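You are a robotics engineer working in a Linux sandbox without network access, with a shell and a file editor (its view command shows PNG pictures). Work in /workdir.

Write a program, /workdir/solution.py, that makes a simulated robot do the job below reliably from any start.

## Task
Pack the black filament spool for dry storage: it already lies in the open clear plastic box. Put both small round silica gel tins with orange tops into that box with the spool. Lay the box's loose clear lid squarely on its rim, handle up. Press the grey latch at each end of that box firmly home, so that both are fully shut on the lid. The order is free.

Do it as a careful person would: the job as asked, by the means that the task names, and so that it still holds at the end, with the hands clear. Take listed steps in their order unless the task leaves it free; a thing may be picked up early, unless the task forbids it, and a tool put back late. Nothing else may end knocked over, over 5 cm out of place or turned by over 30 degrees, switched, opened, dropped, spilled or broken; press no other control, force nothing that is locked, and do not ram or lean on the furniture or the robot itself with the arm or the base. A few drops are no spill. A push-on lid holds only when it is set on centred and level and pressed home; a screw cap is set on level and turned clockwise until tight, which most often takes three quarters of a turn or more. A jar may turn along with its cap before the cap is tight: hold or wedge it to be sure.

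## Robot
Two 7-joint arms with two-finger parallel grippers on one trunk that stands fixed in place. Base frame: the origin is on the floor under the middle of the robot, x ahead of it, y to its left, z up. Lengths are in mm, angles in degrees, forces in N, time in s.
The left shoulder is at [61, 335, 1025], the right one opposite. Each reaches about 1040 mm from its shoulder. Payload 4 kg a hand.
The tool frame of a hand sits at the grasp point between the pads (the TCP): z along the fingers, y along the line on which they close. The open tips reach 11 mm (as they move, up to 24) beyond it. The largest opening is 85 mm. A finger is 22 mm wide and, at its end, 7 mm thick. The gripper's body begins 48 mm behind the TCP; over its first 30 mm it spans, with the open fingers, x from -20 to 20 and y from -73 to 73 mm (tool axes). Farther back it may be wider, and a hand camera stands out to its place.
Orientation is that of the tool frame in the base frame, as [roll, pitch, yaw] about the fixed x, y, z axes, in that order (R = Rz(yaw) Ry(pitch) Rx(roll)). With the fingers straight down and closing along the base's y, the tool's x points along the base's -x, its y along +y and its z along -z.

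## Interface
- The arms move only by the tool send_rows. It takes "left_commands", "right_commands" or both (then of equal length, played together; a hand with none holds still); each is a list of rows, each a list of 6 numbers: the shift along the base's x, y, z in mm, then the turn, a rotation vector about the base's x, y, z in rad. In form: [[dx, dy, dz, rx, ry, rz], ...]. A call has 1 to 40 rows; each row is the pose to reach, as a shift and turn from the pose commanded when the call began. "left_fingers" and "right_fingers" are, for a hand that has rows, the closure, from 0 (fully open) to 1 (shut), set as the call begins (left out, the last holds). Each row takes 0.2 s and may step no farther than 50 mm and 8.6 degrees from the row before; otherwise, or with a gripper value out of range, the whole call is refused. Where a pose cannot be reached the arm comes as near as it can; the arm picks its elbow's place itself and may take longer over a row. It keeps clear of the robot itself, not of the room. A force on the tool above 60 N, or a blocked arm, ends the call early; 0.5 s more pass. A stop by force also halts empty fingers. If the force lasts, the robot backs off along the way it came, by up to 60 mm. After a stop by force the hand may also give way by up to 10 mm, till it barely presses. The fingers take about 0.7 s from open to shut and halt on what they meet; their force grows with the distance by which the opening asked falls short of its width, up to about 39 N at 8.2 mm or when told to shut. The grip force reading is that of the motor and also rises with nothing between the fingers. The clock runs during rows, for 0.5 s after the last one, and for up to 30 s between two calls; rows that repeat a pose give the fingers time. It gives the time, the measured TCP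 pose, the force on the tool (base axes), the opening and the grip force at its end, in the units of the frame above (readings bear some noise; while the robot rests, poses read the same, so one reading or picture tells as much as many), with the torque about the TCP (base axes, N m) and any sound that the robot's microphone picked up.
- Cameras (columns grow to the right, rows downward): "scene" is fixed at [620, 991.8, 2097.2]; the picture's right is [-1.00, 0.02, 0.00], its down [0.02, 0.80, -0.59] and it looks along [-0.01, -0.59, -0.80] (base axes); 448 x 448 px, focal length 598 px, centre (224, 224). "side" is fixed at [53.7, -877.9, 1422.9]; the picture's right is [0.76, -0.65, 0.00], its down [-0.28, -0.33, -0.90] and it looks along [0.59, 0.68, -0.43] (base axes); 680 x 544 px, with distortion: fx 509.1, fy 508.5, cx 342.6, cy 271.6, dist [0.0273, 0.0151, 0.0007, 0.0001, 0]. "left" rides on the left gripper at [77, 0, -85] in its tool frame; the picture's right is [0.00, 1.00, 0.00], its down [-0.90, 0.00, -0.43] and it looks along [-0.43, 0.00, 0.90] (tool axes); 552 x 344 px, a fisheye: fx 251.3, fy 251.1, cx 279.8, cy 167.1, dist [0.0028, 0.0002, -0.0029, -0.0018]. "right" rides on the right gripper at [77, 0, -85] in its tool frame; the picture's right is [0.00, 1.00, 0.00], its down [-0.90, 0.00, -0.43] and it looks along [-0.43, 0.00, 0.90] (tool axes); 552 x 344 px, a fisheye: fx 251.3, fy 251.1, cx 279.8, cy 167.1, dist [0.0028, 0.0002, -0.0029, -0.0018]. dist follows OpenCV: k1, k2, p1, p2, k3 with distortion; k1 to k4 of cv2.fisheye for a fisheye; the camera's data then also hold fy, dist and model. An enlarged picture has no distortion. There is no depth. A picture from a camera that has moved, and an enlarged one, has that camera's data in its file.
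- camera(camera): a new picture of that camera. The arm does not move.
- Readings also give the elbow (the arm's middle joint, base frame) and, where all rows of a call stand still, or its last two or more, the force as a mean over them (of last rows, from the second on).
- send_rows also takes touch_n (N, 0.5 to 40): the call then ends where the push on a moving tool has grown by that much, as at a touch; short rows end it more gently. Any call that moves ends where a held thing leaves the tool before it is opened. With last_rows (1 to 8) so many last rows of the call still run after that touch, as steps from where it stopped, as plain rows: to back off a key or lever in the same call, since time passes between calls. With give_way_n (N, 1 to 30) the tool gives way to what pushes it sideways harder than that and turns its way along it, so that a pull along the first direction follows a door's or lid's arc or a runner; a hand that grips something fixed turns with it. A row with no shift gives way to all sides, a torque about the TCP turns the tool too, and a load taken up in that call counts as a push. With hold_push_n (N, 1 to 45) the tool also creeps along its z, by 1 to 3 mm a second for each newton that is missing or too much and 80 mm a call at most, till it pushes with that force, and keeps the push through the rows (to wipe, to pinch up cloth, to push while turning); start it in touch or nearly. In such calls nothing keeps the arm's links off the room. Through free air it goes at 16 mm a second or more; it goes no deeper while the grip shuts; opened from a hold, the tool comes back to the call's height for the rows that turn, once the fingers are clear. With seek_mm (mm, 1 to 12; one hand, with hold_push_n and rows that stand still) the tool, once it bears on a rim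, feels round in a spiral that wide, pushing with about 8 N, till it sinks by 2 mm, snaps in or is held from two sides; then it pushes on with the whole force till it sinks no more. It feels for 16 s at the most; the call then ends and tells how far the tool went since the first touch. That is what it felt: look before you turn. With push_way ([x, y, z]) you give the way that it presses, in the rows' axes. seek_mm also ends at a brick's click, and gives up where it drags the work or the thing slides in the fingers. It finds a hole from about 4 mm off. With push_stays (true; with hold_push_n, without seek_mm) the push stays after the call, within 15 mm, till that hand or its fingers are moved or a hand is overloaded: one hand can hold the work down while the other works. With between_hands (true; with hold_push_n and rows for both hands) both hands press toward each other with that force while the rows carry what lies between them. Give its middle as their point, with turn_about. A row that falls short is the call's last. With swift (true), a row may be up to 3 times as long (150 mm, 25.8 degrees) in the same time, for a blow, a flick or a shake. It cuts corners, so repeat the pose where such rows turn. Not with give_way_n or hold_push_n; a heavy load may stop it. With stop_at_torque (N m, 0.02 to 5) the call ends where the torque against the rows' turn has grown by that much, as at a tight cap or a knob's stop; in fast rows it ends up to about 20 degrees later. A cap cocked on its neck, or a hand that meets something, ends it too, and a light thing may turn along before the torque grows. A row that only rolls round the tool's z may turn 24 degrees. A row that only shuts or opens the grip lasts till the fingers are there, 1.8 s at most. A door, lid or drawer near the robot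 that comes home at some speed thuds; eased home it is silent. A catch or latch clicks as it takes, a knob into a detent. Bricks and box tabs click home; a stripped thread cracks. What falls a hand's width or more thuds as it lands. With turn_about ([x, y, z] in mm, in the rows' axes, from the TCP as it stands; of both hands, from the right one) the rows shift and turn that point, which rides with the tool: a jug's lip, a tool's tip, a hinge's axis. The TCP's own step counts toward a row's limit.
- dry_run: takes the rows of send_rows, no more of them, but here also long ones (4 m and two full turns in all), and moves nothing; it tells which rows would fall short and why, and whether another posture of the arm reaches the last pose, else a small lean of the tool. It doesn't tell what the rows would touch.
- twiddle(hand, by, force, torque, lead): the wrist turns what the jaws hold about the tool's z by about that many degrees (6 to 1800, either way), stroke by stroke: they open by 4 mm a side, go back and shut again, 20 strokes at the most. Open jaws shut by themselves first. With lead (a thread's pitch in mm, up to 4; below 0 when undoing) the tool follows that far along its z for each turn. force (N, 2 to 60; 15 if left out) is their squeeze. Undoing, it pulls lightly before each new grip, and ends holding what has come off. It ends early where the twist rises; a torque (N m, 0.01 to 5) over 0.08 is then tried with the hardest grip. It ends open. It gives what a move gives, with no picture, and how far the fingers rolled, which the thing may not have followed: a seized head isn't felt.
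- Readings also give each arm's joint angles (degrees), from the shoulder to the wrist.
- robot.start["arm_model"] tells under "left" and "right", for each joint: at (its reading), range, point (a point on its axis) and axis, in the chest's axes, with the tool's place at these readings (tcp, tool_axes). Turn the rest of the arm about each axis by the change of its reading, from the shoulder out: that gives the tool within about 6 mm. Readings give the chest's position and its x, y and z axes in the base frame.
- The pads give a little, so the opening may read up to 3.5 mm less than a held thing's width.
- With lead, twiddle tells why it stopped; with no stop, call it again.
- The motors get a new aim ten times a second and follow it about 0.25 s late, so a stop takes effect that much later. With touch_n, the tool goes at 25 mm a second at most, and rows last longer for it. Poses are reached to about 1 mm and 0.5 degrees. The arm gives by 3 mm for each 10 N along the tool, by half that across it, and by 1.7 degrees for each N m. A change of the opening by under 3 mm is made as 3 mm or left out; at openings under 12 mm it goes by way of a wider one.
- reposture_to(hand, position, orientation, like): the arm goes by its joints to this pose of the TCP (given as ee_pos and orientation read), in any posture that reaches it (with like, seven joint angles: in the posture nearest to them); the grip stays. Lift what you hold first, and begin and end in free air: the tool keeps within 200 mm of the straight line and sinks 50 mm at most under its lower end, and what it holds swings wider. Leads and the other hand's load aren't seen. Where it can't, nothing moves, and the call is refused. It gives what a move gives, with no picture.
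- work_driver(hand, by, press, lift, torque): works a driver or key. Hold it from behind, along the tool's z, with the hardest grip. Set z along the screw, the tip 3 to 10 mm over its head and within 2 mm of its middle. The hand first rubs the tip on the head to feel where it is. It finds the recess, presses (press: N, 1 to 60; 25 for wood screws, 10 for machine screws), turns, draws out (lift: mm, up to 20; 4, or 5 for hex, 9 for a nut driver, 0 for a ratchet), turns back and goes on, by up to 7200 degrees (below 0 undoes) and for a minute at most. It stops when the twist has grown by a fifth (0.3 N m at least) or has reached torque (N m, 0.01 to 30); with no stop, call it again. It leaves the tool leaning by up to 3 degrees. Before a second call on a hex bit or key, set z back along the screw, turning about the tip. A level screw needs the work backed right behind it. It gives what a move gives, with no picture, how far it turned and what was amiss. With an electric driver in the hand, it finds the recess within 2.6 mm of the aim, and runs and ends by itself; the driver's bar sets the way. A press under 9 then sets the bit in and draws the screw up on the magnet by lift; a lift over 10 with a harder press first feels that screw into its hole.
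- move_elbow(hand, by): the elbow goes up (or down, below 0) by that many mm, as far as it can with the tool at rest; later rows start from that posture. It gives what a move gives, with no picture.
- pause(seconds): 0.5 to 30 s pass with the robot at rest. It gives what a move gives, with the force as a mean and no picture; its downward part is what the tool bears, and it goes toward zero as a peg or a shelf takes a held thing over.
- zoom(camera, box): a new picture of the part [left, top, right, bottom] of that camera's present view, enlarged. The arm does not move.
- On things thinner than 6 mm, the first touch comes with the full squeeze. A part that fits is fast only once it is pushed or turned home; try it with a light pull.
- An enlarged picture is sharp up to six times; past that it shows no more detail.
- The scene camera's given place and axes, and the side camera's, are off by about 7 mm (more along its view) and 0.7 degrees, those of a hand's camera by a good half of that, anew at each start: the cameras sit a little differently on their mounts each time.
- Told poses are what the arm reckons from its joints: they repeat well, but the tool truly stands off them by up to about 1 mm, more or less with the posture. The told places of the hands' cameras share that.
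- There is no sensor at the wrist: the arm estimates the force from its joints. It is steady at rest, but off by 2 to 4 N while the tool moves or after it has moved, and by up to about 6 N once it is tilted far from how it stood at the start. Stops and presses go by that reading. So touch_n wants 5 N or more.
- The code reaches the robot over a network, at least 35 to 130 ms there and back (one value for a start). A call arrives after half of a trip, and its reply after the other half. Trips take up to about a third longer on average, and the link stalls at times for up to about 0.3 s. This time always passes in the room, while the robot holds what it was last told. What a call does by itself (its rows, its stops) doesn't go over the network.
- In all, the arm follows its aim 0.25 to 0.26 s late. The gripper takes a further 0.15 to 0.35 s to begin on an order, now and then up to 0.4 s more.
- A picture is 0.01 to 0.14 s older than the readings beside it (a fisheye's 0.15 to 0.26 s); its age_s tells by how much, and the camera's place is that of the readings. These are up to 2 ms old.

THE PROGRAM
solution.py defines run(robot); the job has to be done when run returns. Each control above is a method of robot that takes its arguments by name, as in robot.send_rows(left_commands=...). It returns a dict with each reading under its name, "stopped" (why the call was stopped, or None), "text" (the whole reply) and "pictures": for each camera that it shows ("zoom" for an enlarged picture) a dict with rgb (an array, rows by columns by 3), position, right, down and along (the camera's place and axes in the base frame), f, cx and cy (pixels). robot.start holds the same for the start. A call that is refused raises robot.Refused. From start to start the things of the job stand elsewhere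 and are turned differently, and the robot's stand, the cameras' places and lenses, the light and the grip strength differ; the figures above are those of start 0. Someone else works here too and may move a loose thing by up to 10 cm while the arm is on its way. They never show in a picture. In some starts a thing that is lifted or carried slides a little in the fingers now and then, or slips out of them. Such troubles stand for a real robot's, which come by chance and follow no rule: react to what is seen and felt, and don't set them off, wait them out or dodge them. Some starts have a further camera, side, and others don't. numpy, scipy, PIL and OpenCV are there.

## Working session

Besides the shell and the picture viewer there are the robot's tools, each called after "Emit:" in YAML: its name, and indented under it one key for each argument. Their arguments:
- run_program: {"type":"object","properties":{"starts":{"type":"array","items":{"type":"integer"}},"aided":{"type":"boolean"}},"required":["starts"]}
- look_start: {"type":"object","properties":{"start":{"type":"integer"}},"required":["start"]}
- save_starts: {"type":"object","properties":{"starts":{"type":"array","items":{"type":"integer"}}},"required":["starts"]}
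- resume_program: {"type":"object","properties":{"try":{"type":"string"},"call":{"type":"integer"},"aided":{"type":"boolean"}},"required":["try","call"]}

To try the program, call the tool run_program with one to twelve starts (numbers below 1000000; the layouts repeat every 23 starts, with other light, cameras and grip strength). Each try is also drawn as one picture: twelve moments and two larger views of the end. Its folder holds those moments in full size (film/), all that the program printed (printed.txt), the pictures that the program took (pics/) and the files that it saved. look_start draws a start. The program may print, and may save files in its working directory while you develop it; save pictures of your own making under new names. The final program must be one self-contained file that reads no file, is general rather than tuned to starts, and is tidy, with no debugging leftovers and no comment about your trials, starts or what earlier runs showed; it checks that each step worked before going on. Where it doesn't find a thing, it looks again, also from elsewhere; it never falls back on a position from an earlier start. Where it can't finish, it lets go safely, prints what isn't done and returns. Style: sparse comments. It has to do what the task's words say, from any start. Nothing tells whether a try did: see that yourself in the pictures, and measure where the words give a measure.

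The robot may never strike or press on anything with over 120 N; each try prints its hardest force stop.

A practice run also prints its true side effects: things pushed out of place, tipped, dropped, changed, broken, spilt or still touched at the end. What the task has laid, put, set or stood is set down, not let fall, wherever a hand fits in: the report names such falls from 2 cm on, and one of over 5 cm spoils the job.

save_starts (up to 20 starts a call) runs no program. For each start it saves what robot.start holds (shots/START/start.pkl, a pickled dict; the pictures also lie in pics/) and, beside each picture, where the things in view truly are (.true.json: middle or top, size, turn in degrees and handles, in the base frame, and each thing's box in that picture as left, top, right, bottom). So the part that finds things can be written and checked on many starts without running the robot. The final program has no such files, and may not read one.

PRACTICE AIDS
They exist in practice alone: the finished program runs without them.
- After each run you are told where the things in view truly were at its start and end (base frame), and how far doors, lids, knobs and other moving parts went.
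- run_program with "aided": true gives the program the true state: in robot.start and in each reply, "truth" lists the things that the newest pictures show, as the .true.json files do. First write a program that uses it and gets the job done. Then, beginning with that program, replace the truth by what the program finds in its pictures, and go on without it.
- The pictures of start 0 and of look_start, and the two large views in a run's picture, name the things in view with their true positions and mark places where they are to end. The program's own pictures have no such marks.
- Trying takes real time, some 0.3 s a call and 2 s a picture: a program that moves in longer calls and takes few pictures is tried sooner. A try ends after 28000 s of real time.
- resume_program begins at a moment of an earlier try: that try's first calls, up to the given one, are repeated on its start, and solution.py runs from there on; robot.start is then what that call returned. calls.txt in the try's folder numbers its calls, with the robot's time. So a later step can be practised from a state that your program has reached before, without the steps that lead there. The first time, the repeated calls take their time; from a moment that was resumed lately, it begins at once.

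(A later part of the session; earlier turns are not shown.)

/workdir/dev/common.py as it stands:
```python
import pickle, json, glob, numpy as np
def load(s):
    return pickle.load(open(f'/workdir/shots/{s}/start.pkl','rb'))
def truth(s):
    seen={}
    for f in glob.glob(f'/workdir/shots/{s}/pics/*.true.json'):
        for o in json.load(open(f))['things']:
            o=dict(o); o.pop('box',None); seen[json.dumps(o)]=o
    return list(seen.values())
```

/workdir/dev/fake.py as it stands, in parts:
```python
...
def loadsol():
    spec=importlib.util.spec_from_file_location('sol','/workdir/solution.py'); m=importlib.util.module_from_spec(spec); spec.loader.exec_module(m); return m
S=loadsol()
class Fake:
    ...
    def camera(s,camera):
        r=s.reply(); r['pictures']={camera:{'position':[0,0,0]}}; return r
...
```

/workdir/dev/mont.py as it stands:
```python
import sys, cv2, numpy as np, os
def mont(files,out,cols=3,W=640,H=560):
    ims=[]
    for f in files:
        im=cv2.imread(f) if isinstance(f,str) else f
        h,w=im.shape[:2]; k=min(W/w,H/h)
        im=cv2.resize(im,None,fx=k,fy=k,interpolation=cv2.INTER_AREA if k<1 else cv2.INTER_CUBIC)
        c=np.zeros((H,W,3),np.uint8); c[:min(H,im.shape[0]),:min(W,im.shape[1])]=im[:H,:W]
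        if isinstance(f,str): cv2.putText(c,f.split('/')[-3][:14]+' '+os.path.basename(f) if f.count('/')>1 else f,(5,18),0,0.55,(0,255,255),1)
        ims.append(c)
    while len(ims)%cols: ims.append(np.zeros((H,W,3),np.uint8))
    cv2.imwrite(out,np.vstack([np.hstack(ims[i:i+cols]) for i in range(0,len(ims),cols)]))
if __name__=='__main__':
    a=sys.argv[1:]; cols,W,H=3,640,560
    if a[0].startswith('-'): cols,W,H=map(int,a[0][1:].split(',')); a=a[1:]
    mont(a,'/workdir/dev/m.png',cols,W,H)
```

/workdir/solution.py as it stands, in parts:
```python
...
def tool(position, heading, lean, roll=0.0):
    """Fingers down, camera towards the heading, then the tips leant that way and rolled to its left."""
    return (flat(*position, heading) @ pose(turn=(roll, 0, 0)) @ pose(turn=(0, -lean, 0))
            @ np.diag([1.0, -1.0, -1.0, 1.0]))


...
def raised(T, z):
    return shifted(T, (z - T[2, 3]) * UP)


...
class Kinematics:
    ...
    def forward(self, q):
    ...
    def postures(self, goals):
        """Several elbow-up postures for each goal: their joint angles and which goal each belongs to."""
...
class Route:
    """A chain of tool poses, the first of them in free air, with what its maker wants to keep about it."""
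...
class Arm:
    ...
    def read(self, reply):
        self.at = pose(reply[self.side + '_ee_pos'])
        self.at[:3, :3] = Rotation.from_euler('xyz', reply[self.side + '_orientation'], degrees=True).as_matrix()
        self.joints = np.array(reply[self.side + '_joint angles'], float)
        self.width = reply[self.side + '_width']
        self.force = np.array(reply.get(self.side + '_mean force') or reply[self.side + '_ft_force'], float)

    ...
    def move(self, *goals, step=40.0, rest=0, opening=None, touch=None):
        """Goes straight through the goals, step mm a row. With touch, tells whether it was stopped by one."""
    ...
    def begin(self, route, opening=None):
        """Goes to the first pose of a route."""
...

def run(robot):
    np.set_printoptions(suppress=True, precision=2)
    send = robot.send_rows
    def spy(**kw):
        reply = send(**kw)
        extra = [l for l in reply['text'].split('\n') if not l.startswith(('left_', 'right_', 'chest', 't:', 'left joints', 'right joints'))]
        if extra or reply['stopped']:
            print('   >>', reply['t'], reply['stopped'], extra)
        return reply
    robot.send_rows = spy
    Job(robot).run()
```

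View /workdir/runs/009_start0/film.png

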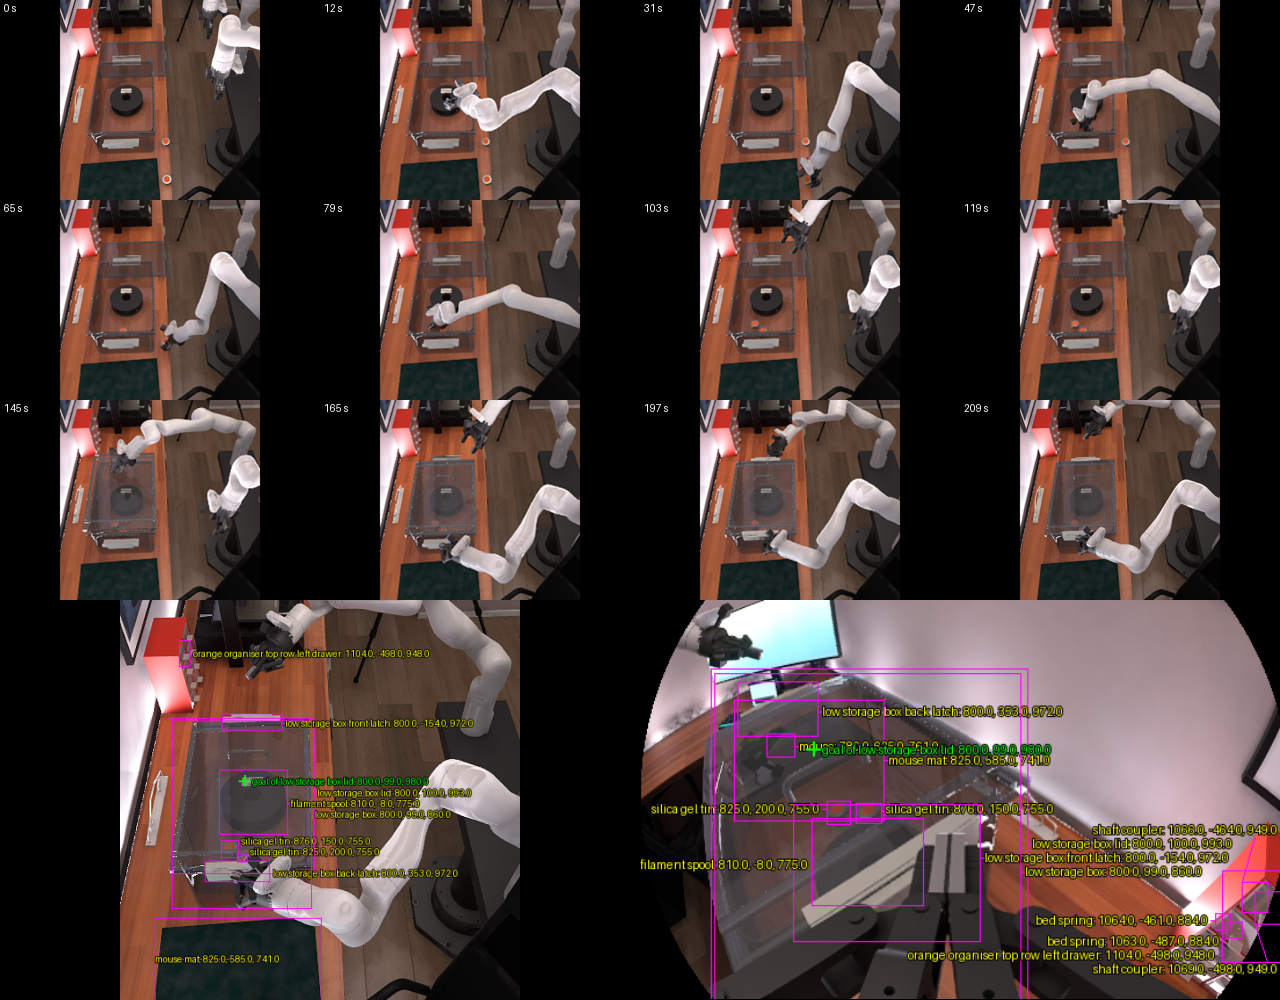

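```bash
cd /workdir/runs/009_start0; cut -c1-250 printed.txt | head -80; ls film
```

```text
view left [ 702.  289. 1191.] 18.64650952229539 True [-10.2  35.8  19.3  53.3 -64.3  90.2  87.3]
look box left box [800. 100.] 0.0 lid [780.0, -400.0, 765.0] -90.0 0 tins [[584.0, 492.0, 751.0], [581.0, 275.0, 751.0]] {-1: 70.0, 1: 70.0}
view left [ 654.   25. 1231.] 11.58706491237459 False [ 57.1  48.1  74.3  23.5 -23.8  95.6 -45.9]
look box left box [800. 100.] 0.0 lid [780.0, -400.0, 765.0] -90.0 0 tins [[584.0, 492.0, 751.0], [581.0, 275.0, 751.0]] {-1: 70.0, 1: 70.0}
view left [ 697.  133. 1259.] 7.372924540149839 False [ 28.4  37.7  50.5  24.  -40.6  95.7   9.6]
look box left box [800. 100.] 0.0 lid [780.0, -400.0, 765.0] -90.0 0 tins [[584.0, 492.0, 751.0], [581.0, 275.0, 751.0]] {-1: 70.0, 1: 70.0}
tin route left 22.778857381176504 None [([580.0, 490.0, 768.0], 30, 20), ([821.0, 198.0, 772.0], 30, 20)]
look tin_high left box [800. 100.] 0.0 lid [780.0, -400.0, 765.0] -90.0 0 tins [[584.0, 492.0, 751.0], [581.0, 275.0, 751.0]] {-1: 70.0, 1: 70.0}
look tin_near left box [800. 100.] 0.0 lid [780.0, -400.0, 765.0] -90.0 0 tins [[584.0, 492.0, 751.0], [581.0, 275.0, 751.0]] {-1: 70.0, 1: 70.0}
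grip 47.9 [580.2 489.7 767.7] [-0.13 -1.56  0.73]
look tin_held left box [800. 100.] 0.0 lid [780.0, -400.0, 765.0] -90.0 0 tins [[584.0, 492.0, 766.0], [581.0, 275.0, 751.0]] {-1: 70.0, 1: 70.0}
look tin_across left box [800. 100.] 0.0 lid [780.0, -400.0, 765.0] -90.0 0 tins [[736.0, 149.0, 1033.0], [581.0, 275.0, 751.0]] {-1: 70.0, 1: 70.0}
across 47.9
look tin_low left box [800. 100.] 0.0 lid [780.0, -400.0, 765.0] -90.0 0 tins [[817.0, 195.0, 780.0], [581.0, 275.0, 751.0]] {-1: 70.0, 1: 70.0}
placed 47.9 [821.2 198.4 771.7] [-0.2 -1.8 -0.1]
look tin_placed left box [800. 100.] 0.0 lid [780.0, -400.0, 765.0] -90.0 0 tins [[825.0, 200.0, 755.0], [581.0, 275.0, 751.0]] {-1: 70.0, 1: 70.0}
look tin_out left box [800. 100.] 0.0 lid [780.0, -400.0, 765.0] -90.0 0 tins [[825.0, 200.0, 755.0], [581.0, 275.0, 751.0]] {-1: 70.0, 1: 70.0}
tin route left 46.560123300099406 None [([576.0, 278.0, 768.0], -30, 30), ([871.0, 154.0, 772.0], -45, 30)]
look tin_high left box [800. 100.] 0.0 lid [780.0, -400.0, 765.0] -90.0 0 tins [[825.0, 200.0, 755.0], [581.0, 275.0, 751.0]] {-1: 70.0, 1: 70.0}
look tin_near left box [800. 100.] 0.0 lid [780.0, -400.0, 765.0] -90.0 0 tins [[825.0, 200.0, 755.0], [581.0, 275.0, 751.0]] {-1: 70.0, 1: 70.0}
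grip 47.6 [575.8 278.  768. ] [-0.86 -0.81  0.72]
look tin_held left box [800. 100.] 0.0 lid [780.0, -400.0, 765.0] -90.0 0 tins [[825.0, 200.0, 755.0], [581.0, 276.0, 766.0]] {-1: 70.0, 1: 70.0}
look tin_across left box [800. 100.] 0.0 lid [780.0, -400.0, 765.0] -90.0 0 tins [[825.0, 200.0, 755.0], [761.0, 264.0, 1033.0]] {-1: 70.0, 1: 70.0}
across 47.6
look tin_low left box [800. 100.] 0.0 lid [780.0, -400.0, 765.0] -90.0 0 tins [[825.0, 200.0, 755.0], [865.0, 160.0, 780.0]] {-1: 70.0, 1: 70.0}
placed 47.6 [870.8 154.  772. ] [-1.8 -0.2 -0.1]
look tin_placed left box [800. 100.] 0.0 lid [780.0, -400.0, 765.0] -90.0 0 tins [[825.0, 200.0, 755.0], [875.0, 150.0, 755.0]] {-1: 70.0, 1: 70.0}
look tin_out left box [800. 100.] 0.0 lid [780.0, -400.0, 765.0] -90.0 0 tins [[825.0, 200.0, 755.0], [875.0, 150.0, 755.0]] {-1: 70.0, 1: 70.0}
view right [ 594.  153. 1191.] 12.0 False [ 62.1  48.    2.   29.   49.6  86.5 -70.9]
look box right box [800. 100.] 0.0 lid [780.0, -400.0, 765.0] -90.0 0 tins [[825.0, 200.0, 755.0], [875.0, 150.0, 755.0]] {-1: 70.0, 1: 70.0}
view right [ 747. -106. 1191.] 18.393957498156436 False [-12.6  59.7 -81.1  24.7  23.5  83.5  53.7]
look box right box [800. 100.] 0.0 lid [780.0, -400.0, 765.0] -90.0 0 tins [[825.0, 200.0, 755.0], [875.0, 150.0, 755.0]] {-1: 70.0, 1: 70.0}
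view right [ 659.   17. 1231.] 13.861552512883673 False [  6.4  32.3 -52.2  53.1  37.8  64.6 -17.7]
look box right box [800. 100.] 0.0 lid [780.0, -400.0, 765.0] -90.0 0 tins [[825.0, 200.0, 755.0], [875.0, 150.0, 755.0]] {-1: 70.0, 1: 70.0}
view right [ 732. -396. 1116.] 0.0 False [-17.3  45.1 -40.9  35.5  32.   88.2 -10.6]
look lid_view right box [800. 100.] 0.0 lid [780.0, -400.0, 765.0] -90.0 0 tins [[825.0, 200.0, 755.0], [875.0, 150.0, 755.0]] {-1: 70.0, 1: 70.0}
view right [ 677. -471. 1098.] 10.307196427055448 True [-37.   35.5 -25.3  57.9  -9.3  71.5  54.5]
look lid_view right box [800. 100.] 0.0 lid [780.0, -400.0, 765.0] -90.0 0 tins [[825.0, 200.0, 755.0], [875.0, 150.0, 755.0]] {-1: 70.0, 1: 70.0}
lid route right 57.69797268153984 None 40 0 [[620.0, -441.0, 1090.0], [680.0, -441.0, 838.0], [680.0, -441.0, 783.0], [680.0, -441.0, 805.0], [660.0, -451.0, 805.0], [660.0, -451.0, 1063.0], [651.0, -276.0, 1063.0], [841.0, 0.0, 1063.0], [841.0, 0.0,
look lid_high right box [800. 100.] 0.0 lid [780.0, -400.0, 765.0] -90.0 0 tins [[825.0, 200.0, 755.0], [875.0, 150.0, 755.0]] {-1: 70.0, 1: 70.0}
look lid_near right box [800. 100.] 0.0 lid [780.0, -400.0, 765.0] -90.0 0 tins [[825.0, 200.0, 755.0], [875.0, 150.0, 755.0]] {-1: 70.0, 1: 70.0}
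at pick [ 0.1   0.5  -0.16] [-0.1 -0.1  2.3]
grip 10.1 [ 0.    0.5  -0.06] [-0.21 -0.14  2.58]
look lid_gripped right box [800. 100.] 0.0 lid [780.0, -400.0, 765.0] -90.0 0 tins [[825.0, 200.0, 755.0], [875.0, 150.0, 755.0]] {-1: 70.0, 1: 70.0}
look lid_lifted right box [800. 100.] 0.0 lid [779.0, -400.0, 785.0] -90.0 1 tins [[825.0, 200.0, 755.0], [875.0, 150.0, 755.0]] {-1: 70.0, 1: 70.0}
  tool [ 679.5 -440.4  805.4] 10.1
look lid_up right box [800. 100.] 0.0 lid [759.0, -410.0, 1042.0] -90.0 1 tins [[825.0, 200.0, 755.0], [875.0, 150.0, 755.0]] {-1: 70.0, 1: 70.0}
look lid_middle right box [800. 100.] 0.0 lid [692.0, -177.0, 1043.0] -45.0 1 tins [[825.0, 200.0, 755.0], [875.0, 150.0, 755.0]] {-1: 70.0, 1: 70.0}
look lid_above right box [800. 100.] 0.0 lid [800.0, 99.0, 1042.0] 0.0 1 tins [[825.0, 200.0, 755.0], [875.0, 150.0, 755.0]] {-1: 70.0, 1: 70.0}
  tool [ 841.2   -0.5 1063. ] 10.1
  settle [ 0.   0.  -0.8] [ 0.  -0.1 -0.1]
  settle [ 0.5 -0.2  0.5] [0.23 0.2  0.39]
  settle [-0.5  0.2  0.1] [-0.08 -0.   -0.06]
look lid_hover right box [800. 100.] 0.0 lid [801.0, 100.0, 1013.0] 0.0 1 tins [[825.0, 200.0, 755.0], [875.0, 150.0, 755.0]] {-1: 70.0, 1: 70.0}
seat [ 0.   -0.1   0.34] [0.02 0.59 1.09]
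look lid_down right box [800. 100.] 0.0 lid [800.0, 100.0, 993.0] 0.0 0 tins [[825.0, 200.0, 755.0], [875.0, 150.0, 755.0]] {-1: 70.0, 1: 70.0}
look lid_released right box [800. 100.] 0.0 lid [800.0, 100.0, 993.0] 0.0 0 tins [[825.0, 200.0, 755.0], [875.0, 150.0, 755.0]] {-1: 70.0, 1: 70.0}
view right [ 659.   17. 1231.] 8.0 False [ 20.7  26.  -17.7  54.3  11.6  59.2  -5.4]
look lidded right box [800. 100.] 0.0 lid [800.0, 100.0, 993.0] 0.0 0 tins [[825.0, 200.0, 755.0], [875.0, 150.0, 755.0]] {-1: 70.0, 1: 70.0}
latch route left 1 21.081571462660683 (52, 62, 0, np.float64(18.983697528479397)) None
   >> 165.4 None ['the left upper arm leant on something, up to 28 N']
look latch_high left box [800. 100.] 0.0 lid [800.0, 100.0, 993.0] 0.0 0 tins [[825.0, 200.0, 755.0], [875.0, 150.0, 755.0]] {-1: 70.0, 1: 70.0}
   >> 167.5 None ['the left upper arm leant on something, up to 28 N']
look latch_near left box [800. 100.] 0.0 lid [800.0, 100.0, 993.0] 0.0 0 tins [[825.0, 200.0, 755.0], [875.0, 150.0, 755.0]] {-1: 70.0, 1: 70.0}
  joints [-15.8  54.9  31.6  77.5 -96.5  76.  121.3] [ 391.  430. 1264.]
latch route right -1 19.475788590950252 (-42, 72, 0, np.float64(30.566040162862578)) [ 10.26  48.38  53.13  82.11  69.06 -88.75 -68.64]
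   >> 178.0 None ['the left upper arm leant on something, up to 7 N']
look latch_high right box [800. 100.] 0.0 lid [800.0, 100.0, 993.0] 0.0 0 tins [[825.0, 200.0, 755.0], [875.0, 150.0, 755.0]] {-1: 70.0, 1: 70.0}
   >> 180.1 None ['the left upper arm leant on something, up to 7 N']
look latch_near right box [800. 100.] 0.0 lid [800.0, 100.0, 993.0] 0.0 0 tins [[825.0, 200.0, 755.0], [875.0, 150.0, 755.0]] {-1: 70.0, 1: 70.0}
  joints [  6.2  61.   43.7  87.5  61.9 -88.6 -50.6] [ 429. -297. 1225.]
   >> 182.4 None ['the left upper arm leant on something, up to 6 N']
   >> 186.4 None ['heard: click']
  arc [ 0.04  1.09 -0.67] [ 1.32 -3.74 -3.55]
look latch_pressed left box [800. 100.] 0.0 lid [800.0, 100.0, 993.0] 0.0 0 tins [[825.0, 200.0, 755.0], [876.0, 150.0, 755.0]] {-1: 70.0, 1: -0.0}
   >> 193.0 None ['heard: click']
  arc [-0.06 -0.12  0.19] [ 1.18  0.33 -0.44]
look latch_pressed right box [800. 100.] 0.0 lid [800.0, 100.0, 993.0] 0.0 0 tins [[825.0, 200.0, 755.0], [876.0, 150.0, 755.0]] {-1: 0.1, 1: -0.0}
  press [-1.6  0.6] [np.float64(-1.0), np.float64(1.9)] []
  press [-0.1  2.7] [np.float64(-0.8), np.float64(2.4)] []
00_0s.png
01_12s.png
02_31s.png
03_47s.png
04_65s.png
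05_79s.png
06_103s.png
07_119s.png
08_145s.png
09_165s.png
10_197s.png
11_209s.png
```

```bash
cd /workdir/runs/009_start0; python3 -c "
import cv2
for f in ['09_165s','10_197s']: print(cv2.imread('film/'+f+'.png').shape)
"; python3 /workdir/dev/mont.py -2,800,800 film/09_165s.png film/10_197s.png; grep -n "" calls.txt | sed -n 84,104p | cut -c1-220; ls pics | tail -20
```

```text
(400, 640, 3)
(400, 640, 3)
84:84 158.1 s send_rows
85:85 158.2 s camera
86:86 159.3 s send_rows
87:87 161.5 s send_rows
88:88 161.6 s camera
89:89 165.4 s send_rows
90:90 165.5 s camera
91:91 167.5 s send_rows
92:92 167.6 s camera
93:93 175.8 s reposture_to
94:94 178.0 s send_rows
95:95 178.1 s camera
96:96 180.1 s send_rows
97:97 180.2 s camera
98:98 182.4 s send_rows
99:99 186.4 s send_rows
100:100 186.5 s camera
101:101 189.0 s send_rows
102:102 193.0 s send_rows
103:103 193.1 s camera
104:104 194.3 s send_rows
112_left.json
112_left.png
114_left.json
114_left.png
118_right.json
118_right.png
120_right.json
120_right.png
124_left.json
124_left.png
127_right.json
127_right.png
138_left.json
138_left.png
140_left.json
140_left.png
141_right.json
141_right.png
144_right.json
144_right.png
```

View /workdir/dev/m.png

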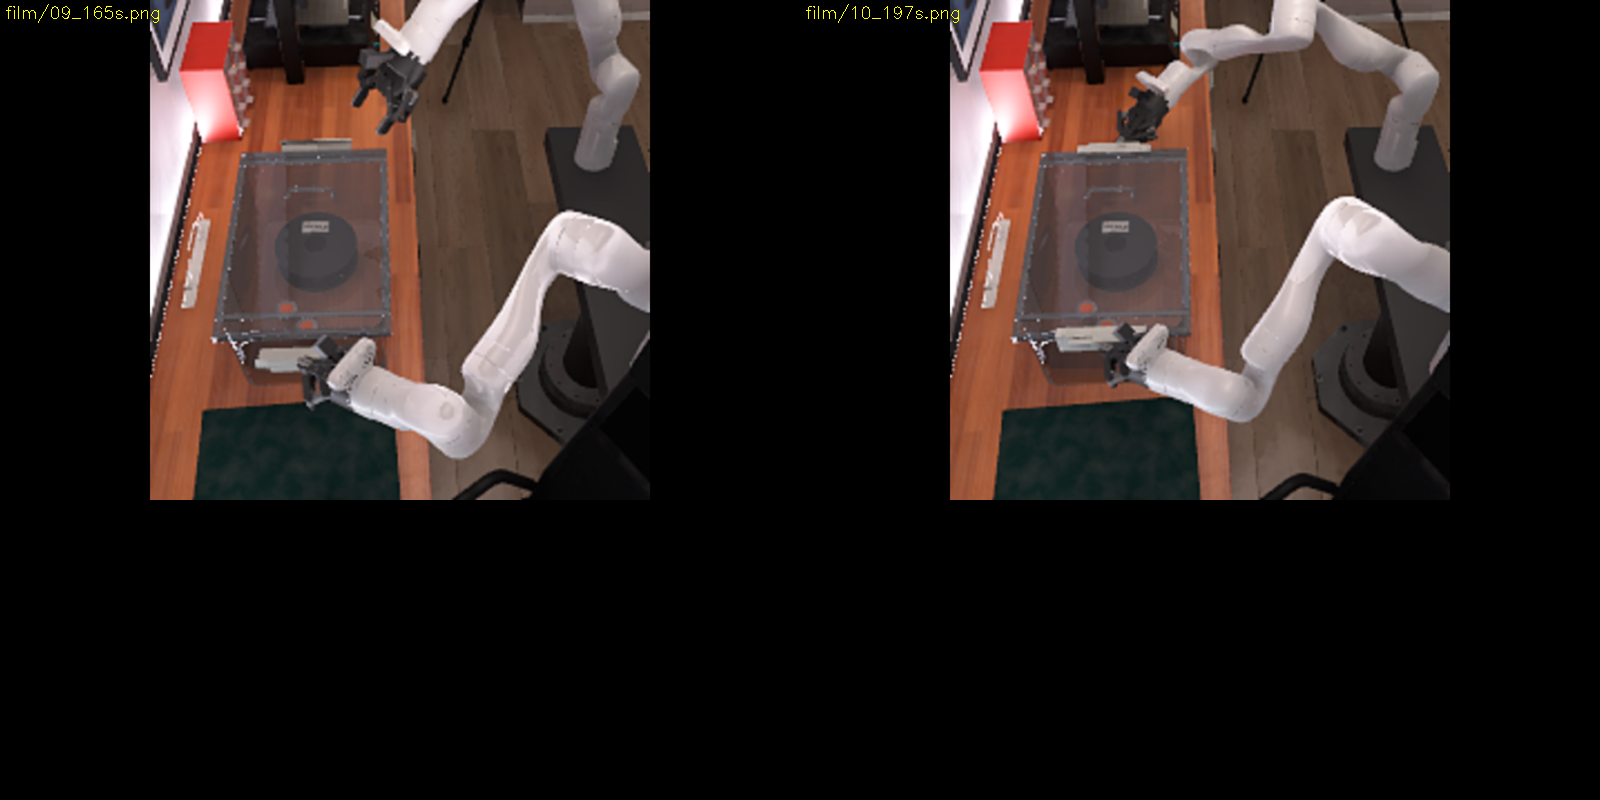

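```bash
cd /workdir/dev; python3 - <<'E'
from common import *
for s in [0,1,2,3,4,5,8,13]:
    print(s,[ (o['name'],{k:v for k,v in o.items() if k!='name'}) for o in truth(s) if 'chair' in o['name']])
print(sorted(set(o['name'] for s in range(32) for o in truth(s))))
E
python3 mont.py -2,1000,640 ../shots/0/pics/000_left.png ../shots/0/pics/000_side.png ../shots/1/pics/000_left.png ../shots/1/pics/000_side.png
```

```text
0 []
1 []
2 []
3 []
4 []
5 []
8 []
13 []
['low storage box', 'low storage box back latch', 'low storage box front latch', 'low storage box lid', 'low storage box rim', 'silica gel tin']
```

View /workdir/dev/m.png

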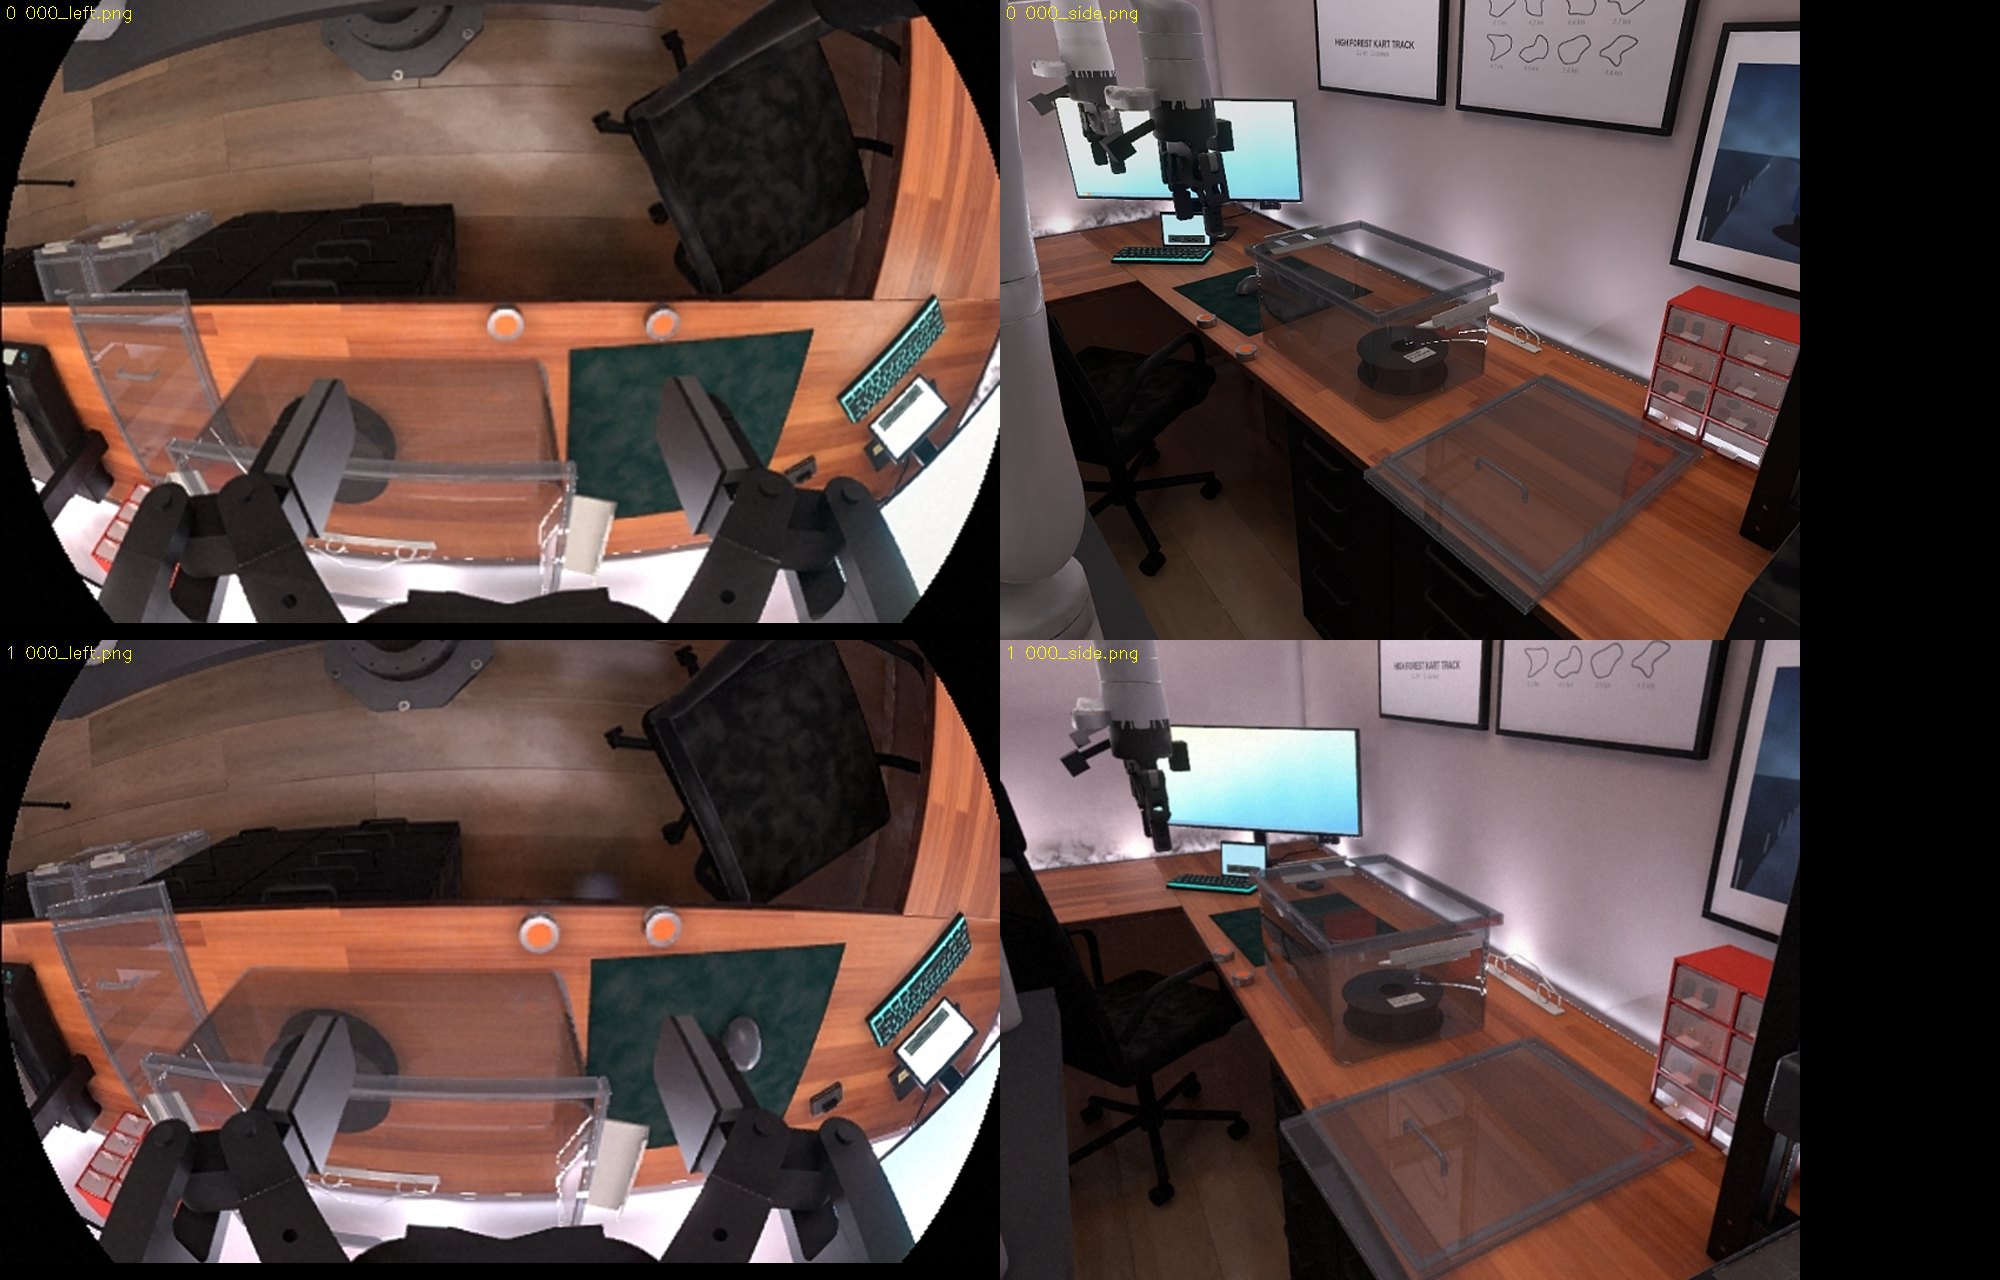

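```bash
cd /workdir; cat dev/parts/{a_geom,b_aided,c_motion,d_job}.py > dev/full.py; python3 - <<'E'
s=open('/workdir/dev/full.py').read()
s=s[:s.index('def run(robot):')]+'''
def run(robot):
    np.set_printoptions(suppress=True, precision=1)
    print(robot.start['text'])
    r = robot.pause(seconds=1); print(r['text'])
    robot.camera(camera='scene'); robot.camera(camera='side')
    L = Arm(robot, 'left'); R = Arm(robot, 'right')
    print(L.model.forward(L.joints[None])[1][0])
    T = tool((560, -60, 1250), 115, 100)
    q, o = R.model.postures(T[None]); print(q)
    R.begin(Route([T], posture=q[np.argmin(abs(q - R.joints).max(1))]))
    robot.camera(camera='right')
    r = robot.move_elbow(hand='left', by=30); print(r['text'])
    r = robot.pause(seconds=1); print(r['text'])
'''
open('/workdir/solution.py','w').write(s)
E
```

```text
(no output)
```

Emit:
resume_program:
  try: "runs/009_start0"
  call: 91
  aided: true

```text
start 0: the program crashed; ended at 170 s after 4 calls; force stops 0; side effects: chair seat is still touched; picture: runs/010_start0/film.png
truly, at the start (base frame, mm): silica gel tin middle [584.0, 492.0, 751.0], turned 89.0 degrees; low storage box top [800.0, 100.0, 744.0], turned 0.0 degrees; silica gel tin middle [581.0, 275.0, 751.0], turned 94.0 degrees; low storage box lid middle [780.0, -400.0, 765.0], turned -90.0 degrees; low storage box rim top [800.0, 100.0, 980.0], turned 0.0 degrees; low storage box front latch middle [800.0, -182.0, 950.0], turned to 70.0 degrees (shut 0.0, open 70.0); low storage box back latch middle [800.0, 382.0, 950.0], turned to 70.0 degrees (shut 0.0, open 70.0)
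truly, at the end (base frame, mm): silica gel tin middle [825.0, 200.0, 755.0], turned 89.0 degrees; low storage box top [800.0, 100.0, 744.0], turned 0.0 degrees; silica gel tin middle [875.0, 150.0, 755.0], turned 79.0 degrees; low storage box lid middle [800.0, 100.0, 993.0], turned 0.0 degrees; low storage box rim top [800.0, 100.0, 980.0], turned 0.0 degrees; low storage box front latch middle [800.0, -182.0, 950.0], turned to 70.0 degrees (shut 0.0, open 70.0); low storage box back latch middle [800.0, 382.0, 950.0], turned to 70.0 degrees (shut 0.0, open 70.0); mouse mat middle [825.0, 585.0, 741.0], turned -87.0 degrees; mouse middle [780.0, 625.0, 761.0], turned -65.0 degrees; low storage box middle [800.0, 100.0, 860.0], turned 0.0 degrees
truly, parts that move: low storage box front latch turns from 0 (shut) to 70 (open) degrees: 70 at the start, 70 to 70 on the way, 70 at the end; low storage box back latch turns from 0 (shut) to 70 (open) degrees: 70 at the start, 70 to 70 on the way, 70 at the end; office chair seat turns from 0 (shut) to 360 (open) degrees: -0 at the start, -0 to -0 on the way, -0 at the end; left desk unit top drawer slides from 0 (shut) to 400 (open) mm: 0 at the start, 0 to 0 on the way, 0 at the end; left desk unit fourth drawer slides from 0 (shut) to 400 (open) mm: 0 at the start, 0 to 0 on the way, 0 at the end; left desk unit middle drawer slides from 0 (shut) to 400 (open) mm: 0 at the start, 0 to 0 on the way, 0 at the end; orange organiser top row left drawer slides from 0 (shut) to 80 (open) mm: 0 at the start, 0 to 0 on the way, 0 at the end; orange organiser second row left drawer slides from 0 (shut) to 80 (open) mm: 0 at the start, 0 to 0 on the way, 0 at the end
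width: 0.0
left_gripper_force: 29.8
left_joint angles: [-15.8, 54.9, 31.6, 77.5, -96.4, 76.0, 121.2]
left_elbow: [391.0, 429.9, 1264.0]
right_ee_pos: [658.4, 16.0, 1231.2]
right_orientation: [179.9, -41.6, 30.5]
right_ft_force: [-1.5, 0.8, 0.3]
right_mean force: [-1.56, 0.97, 0.2]
right_moment: [0.06, -0.01, -0.34]
right_width: 84.7
right_gripper_force: 0.0
right_joint angles: [20.7, 26.0, -17.7, 54.3, 11.6, 59.2, -5.4]
right_elbow: [233.2, -271.0, 1403.9]
the left upper arm leant on something, up to 13 N
chest position: [-0.1, -0.2, 1024.9]
chest axes: [[1.0, 0.0, 0.0001], [0.0, 1.0, 0.0003], [-0.0001, -0.0003, 1.0]]
[[  59.8  329.7  896.6]
 [  58.3  334.8 1025. ]
 [ 222.1  387.8 1146. ]
 [ 391.1  429.9 1264.3]
 [ 496.8  565.1 1145.8]
 [ 549.   636.1 1087. ]
 [ 666.1  545.8 1008.5]]
[[-23.   77.7 -96.8  54.2 -14.3  80.4  78.7]
 [-21.5  64.6 -64.7  54.3 -45.1  89.7  93.7]
 [-23.1  70.1 -78.7  54.2 -32.4  84.8  88. ]
 [-18.1  59.4 -49.1  54.6 -57.9  96.   98.6]
 [-20.4  62.5 -58.8  54.4 -50.1  92.   95.8]
 [-14.2  55.9 -35.6  54.8 -68.  101.8 101.4]
 [-13.8  55.6 -34.5  54.9 -68.8 102.3 101.6]
 [ -9.9  53.5 -23.5  55.1 -76.5 107.1 103.1]
 [ -1.2  51.3  -1.4  55.7 -91.7 116.7 104.1]
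 [ -5.   51.9 -10.7  55.5 -85.3 112.6 104. ]]
Traceback (most recent call last):
  File "solution.py", line 377, in begin
    reply = self.robot.reposture_to(
Refused: it found no way there; nothing moved

During handling of the above exception, another exception occurred:

Traceback (most recent call last):
  File "solution.py", line 794, in run
    R.begin(Route([T], posture=q[np.argmin(abs(q - R.joints).max(1))]))
    ~~~~~~~^^^^^^^^^^^^^^^^^^^^^^^^^^^^^^^^^^^^^^^^^^^^^^^^^^^^^^^^^^^^
  File "solution.py", line 381, in begin
    raise Trouble(f'the {self.side} arm could not change its posture: {refusal}')
<run_path>.Trouble: the right arm could not change its posture: it found no way there; nothing moved
```

```bash
cd /workdir/runs/010_start0; ls pics; python3 - <<'E'
import cv2,numpy as np,glob
ims=[]
for f in sorted(glob.glob('pics/*_s*.png')):
    im=cv2.imread(f).astype(float)/255; im=(im**0.45*255).astype(np.uint8); ims.append(cv2.resize(im,None,fx=900/im.shape[0],fy=900/im.shape[0],interpolation=cv2.INTER_CUBIC))
cv2.imwrite('/workdir/dev/m.png',np.hstack(ims[-2:]))
E
```

```text
116_scene.json
116_scene.png
117_side.json
117_side.png
```

View /workdir/dev/m.png

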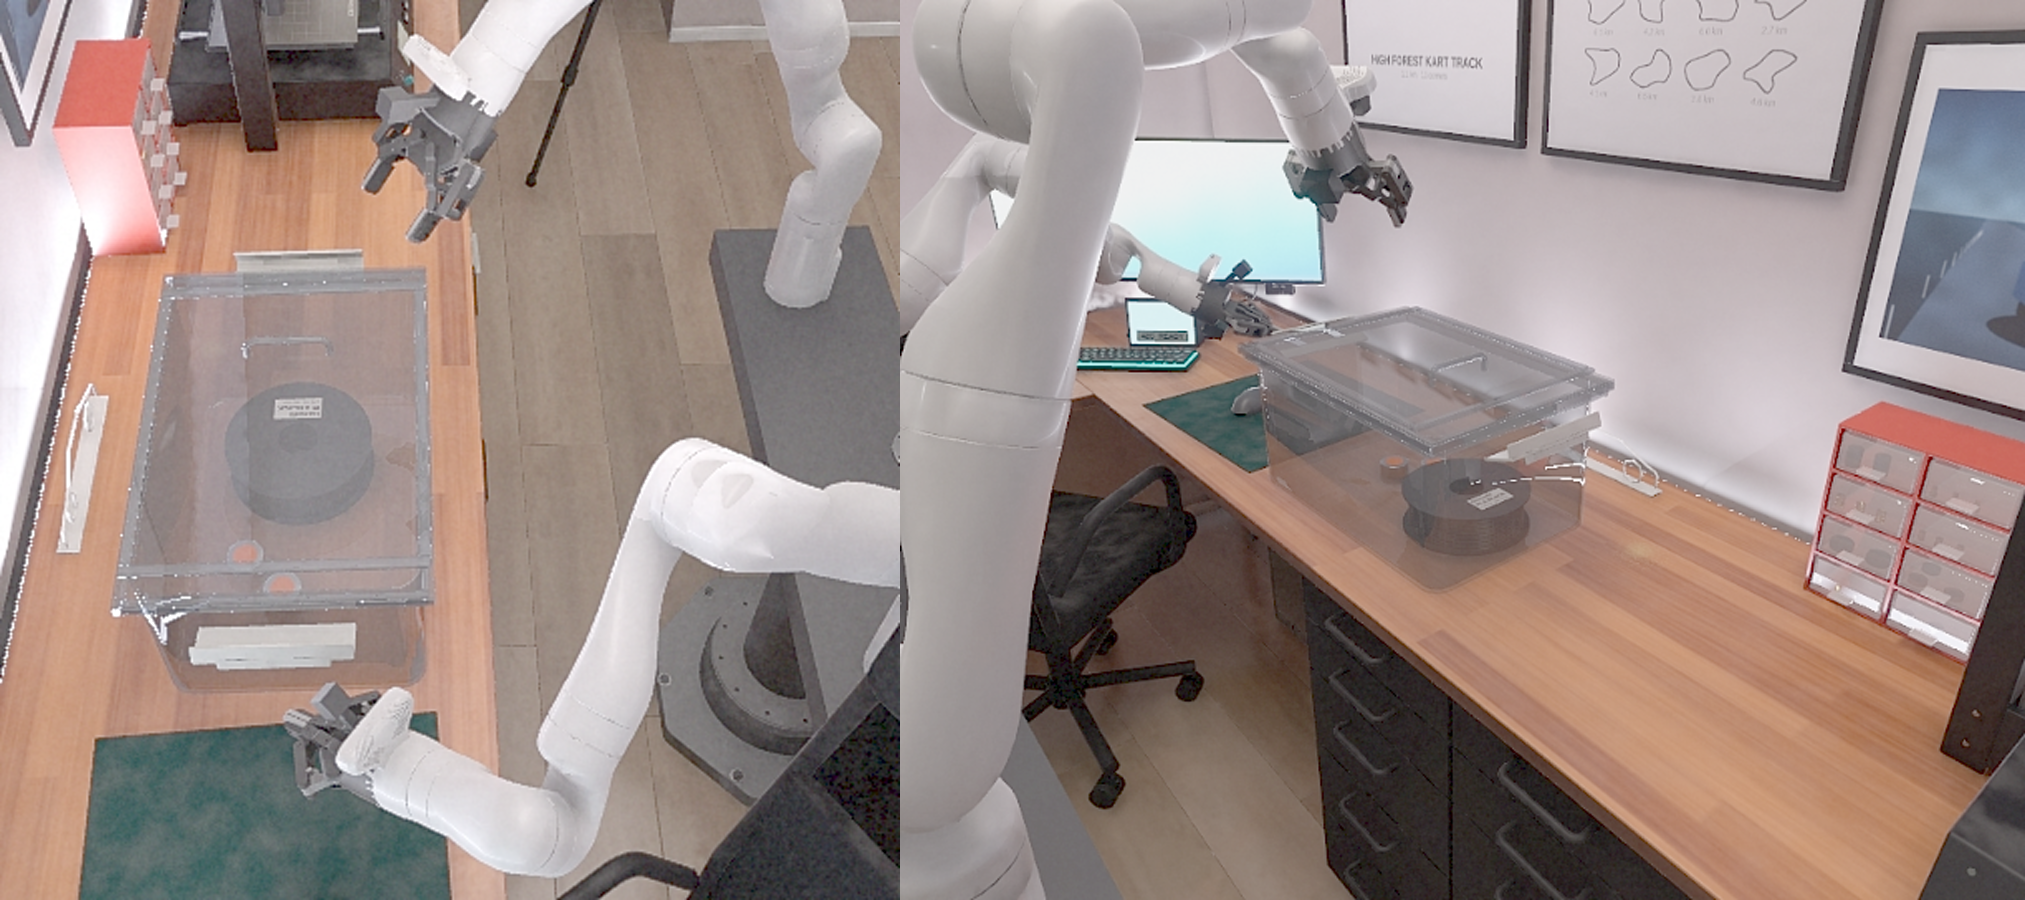

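```bash
cd /workdir; python3 - <<'E'
s=open('/workdir/dev/full.py').read()
s=s[:s.index('def run(robot):')]+'''
def run(robot):
    np.set_printoptions(suppress=True, precision=1)
    L = Arm(robot, 'left'); R = Arm(robot, 'right')
    for T in (tool((520, 0, 1150), 100, 70), tool((430, 30, 1050), 115, 75), tool((500, 60, 1250), 110, 60)):
        try:
            R.move(T, rest=3)
        except Trouble as t: print(t)
        print(R.joints, R.at[:3,3])
        robot.camera(camera='right')
    L.move(raised(L.aim, 1200))
    L.move(tool((500, 520, 1250), 60, 30), tool((450, 560, 1250), 150, 30), rest=3)
    print(L.joints)
    robot.camera(camera='left'); robot.camera(camera='right')
'''
open('/workdir/solution.py','w').write(s)
E
```

```text
(no output)
```

Emit:
resume_program:
  try: "runs/009_start0"
  call: 91
  aided: true

```text
start 0: the program ran to its end; ended at 186 s after 10 calls; force stops 0; side effects: none; picture: runs/011_start0/film.png
truly, at the start (base frame, mm): silica gel tin middle [584.0, 492.0, 751.0], turned 89.0 degrees; low storage box top [800.0, 100.0, 744.0], turned 0.0 degrees; silica gel tin middle [581.0, 275.0, 751.0], turned 94.0 degrees; low storage box lid middle [780.0, -400.0, 765.0], turned -90.0 degrees; low storage box rim top [800.0, 100.0, 980.0], turned 0.0 degrees; low storage box front latch middle [800.0, -182.0, 950.0], turned to 70.0 degrees (shut 0.0, open 70.0); low storage box back latch middle [800.0, 382.0, 950.0], turned to 70.0 degrees (shut 0.0, open 70.0)
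truly, at the end (base frame, mm): silica gel tin middle [825.0, 200.0, 755.0], turned 89.0 degrees; low storage box top [800.0, 100.0, 744.0], turned 0.0 degrees; silica gel tin middle [875.0, 150.0, 755.0], turned 79.0 degrees; low storage box lid middle [800.0, 100.0, 993.0], turned 0.0 degrees; low storage box rim top [800.0, 100.0, 980.0], turned 0.0 degrees; low storage box front latch middle [800.0, -182.0, 950.0], turned to 70.0 degrees (shut 0.0, open 70.0); low storage box back latch middle [800.0, 382.0, 950.0], turned to 70.0 degrees (shut 0.0, open 70.0)
truly, parts that move: low storage box front latch turns from 0 (shut) to 70 (open) degrees: 70 at the start, 70 to 70 on the way, 70 at the end; low storage box back latch turns from 0 (shut) to 70 (open) degrees: 70 at the start, 70 to 70 on the way, 70 at the end
[-28.9  50.7 -70.7  80.  -23.7  58.   87.3] [ 520.    -0.1 1149. ]
[-24.8  63.8 -71.3  90.7 -20.5  55.3 100.4] [ 430.3   30.6 1049.4]
[ -7.2  45.1 -64.1  48.3 -15.5  83.3  69.5] [ 500.    60.3 1249.5]
[  9.6  34.   58.7  37.5   0.9 117.5 -80.2]
```

```bash
cd /workdir/runs/011_start0; ls pics; python3 - <<'E'
import cv2,numpy as np,glob
ims=[]
for f in sorted(glob.glob('pics/*.png'))[-5:]:
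    im=cv2.imread(f).astype(float)/255; im=(im**0.5*255).astype(np.uint8); ims.append(cv2.resize(im,None,fx=1.7,fy=1.7,interpolation=cv2.INTER_CUBIC))
cv2.imwrite('/workdir/dev/m.png',np.vstack([np.hstack(ims[:2]),np.hstack(ims[3:5])]))
E
```

```text
117_right.json
117_right.png
119_right.json
119_right.png
122_right.json
122_right.png
126_left.json
126_left.png
127_right.json
127_right.png
```

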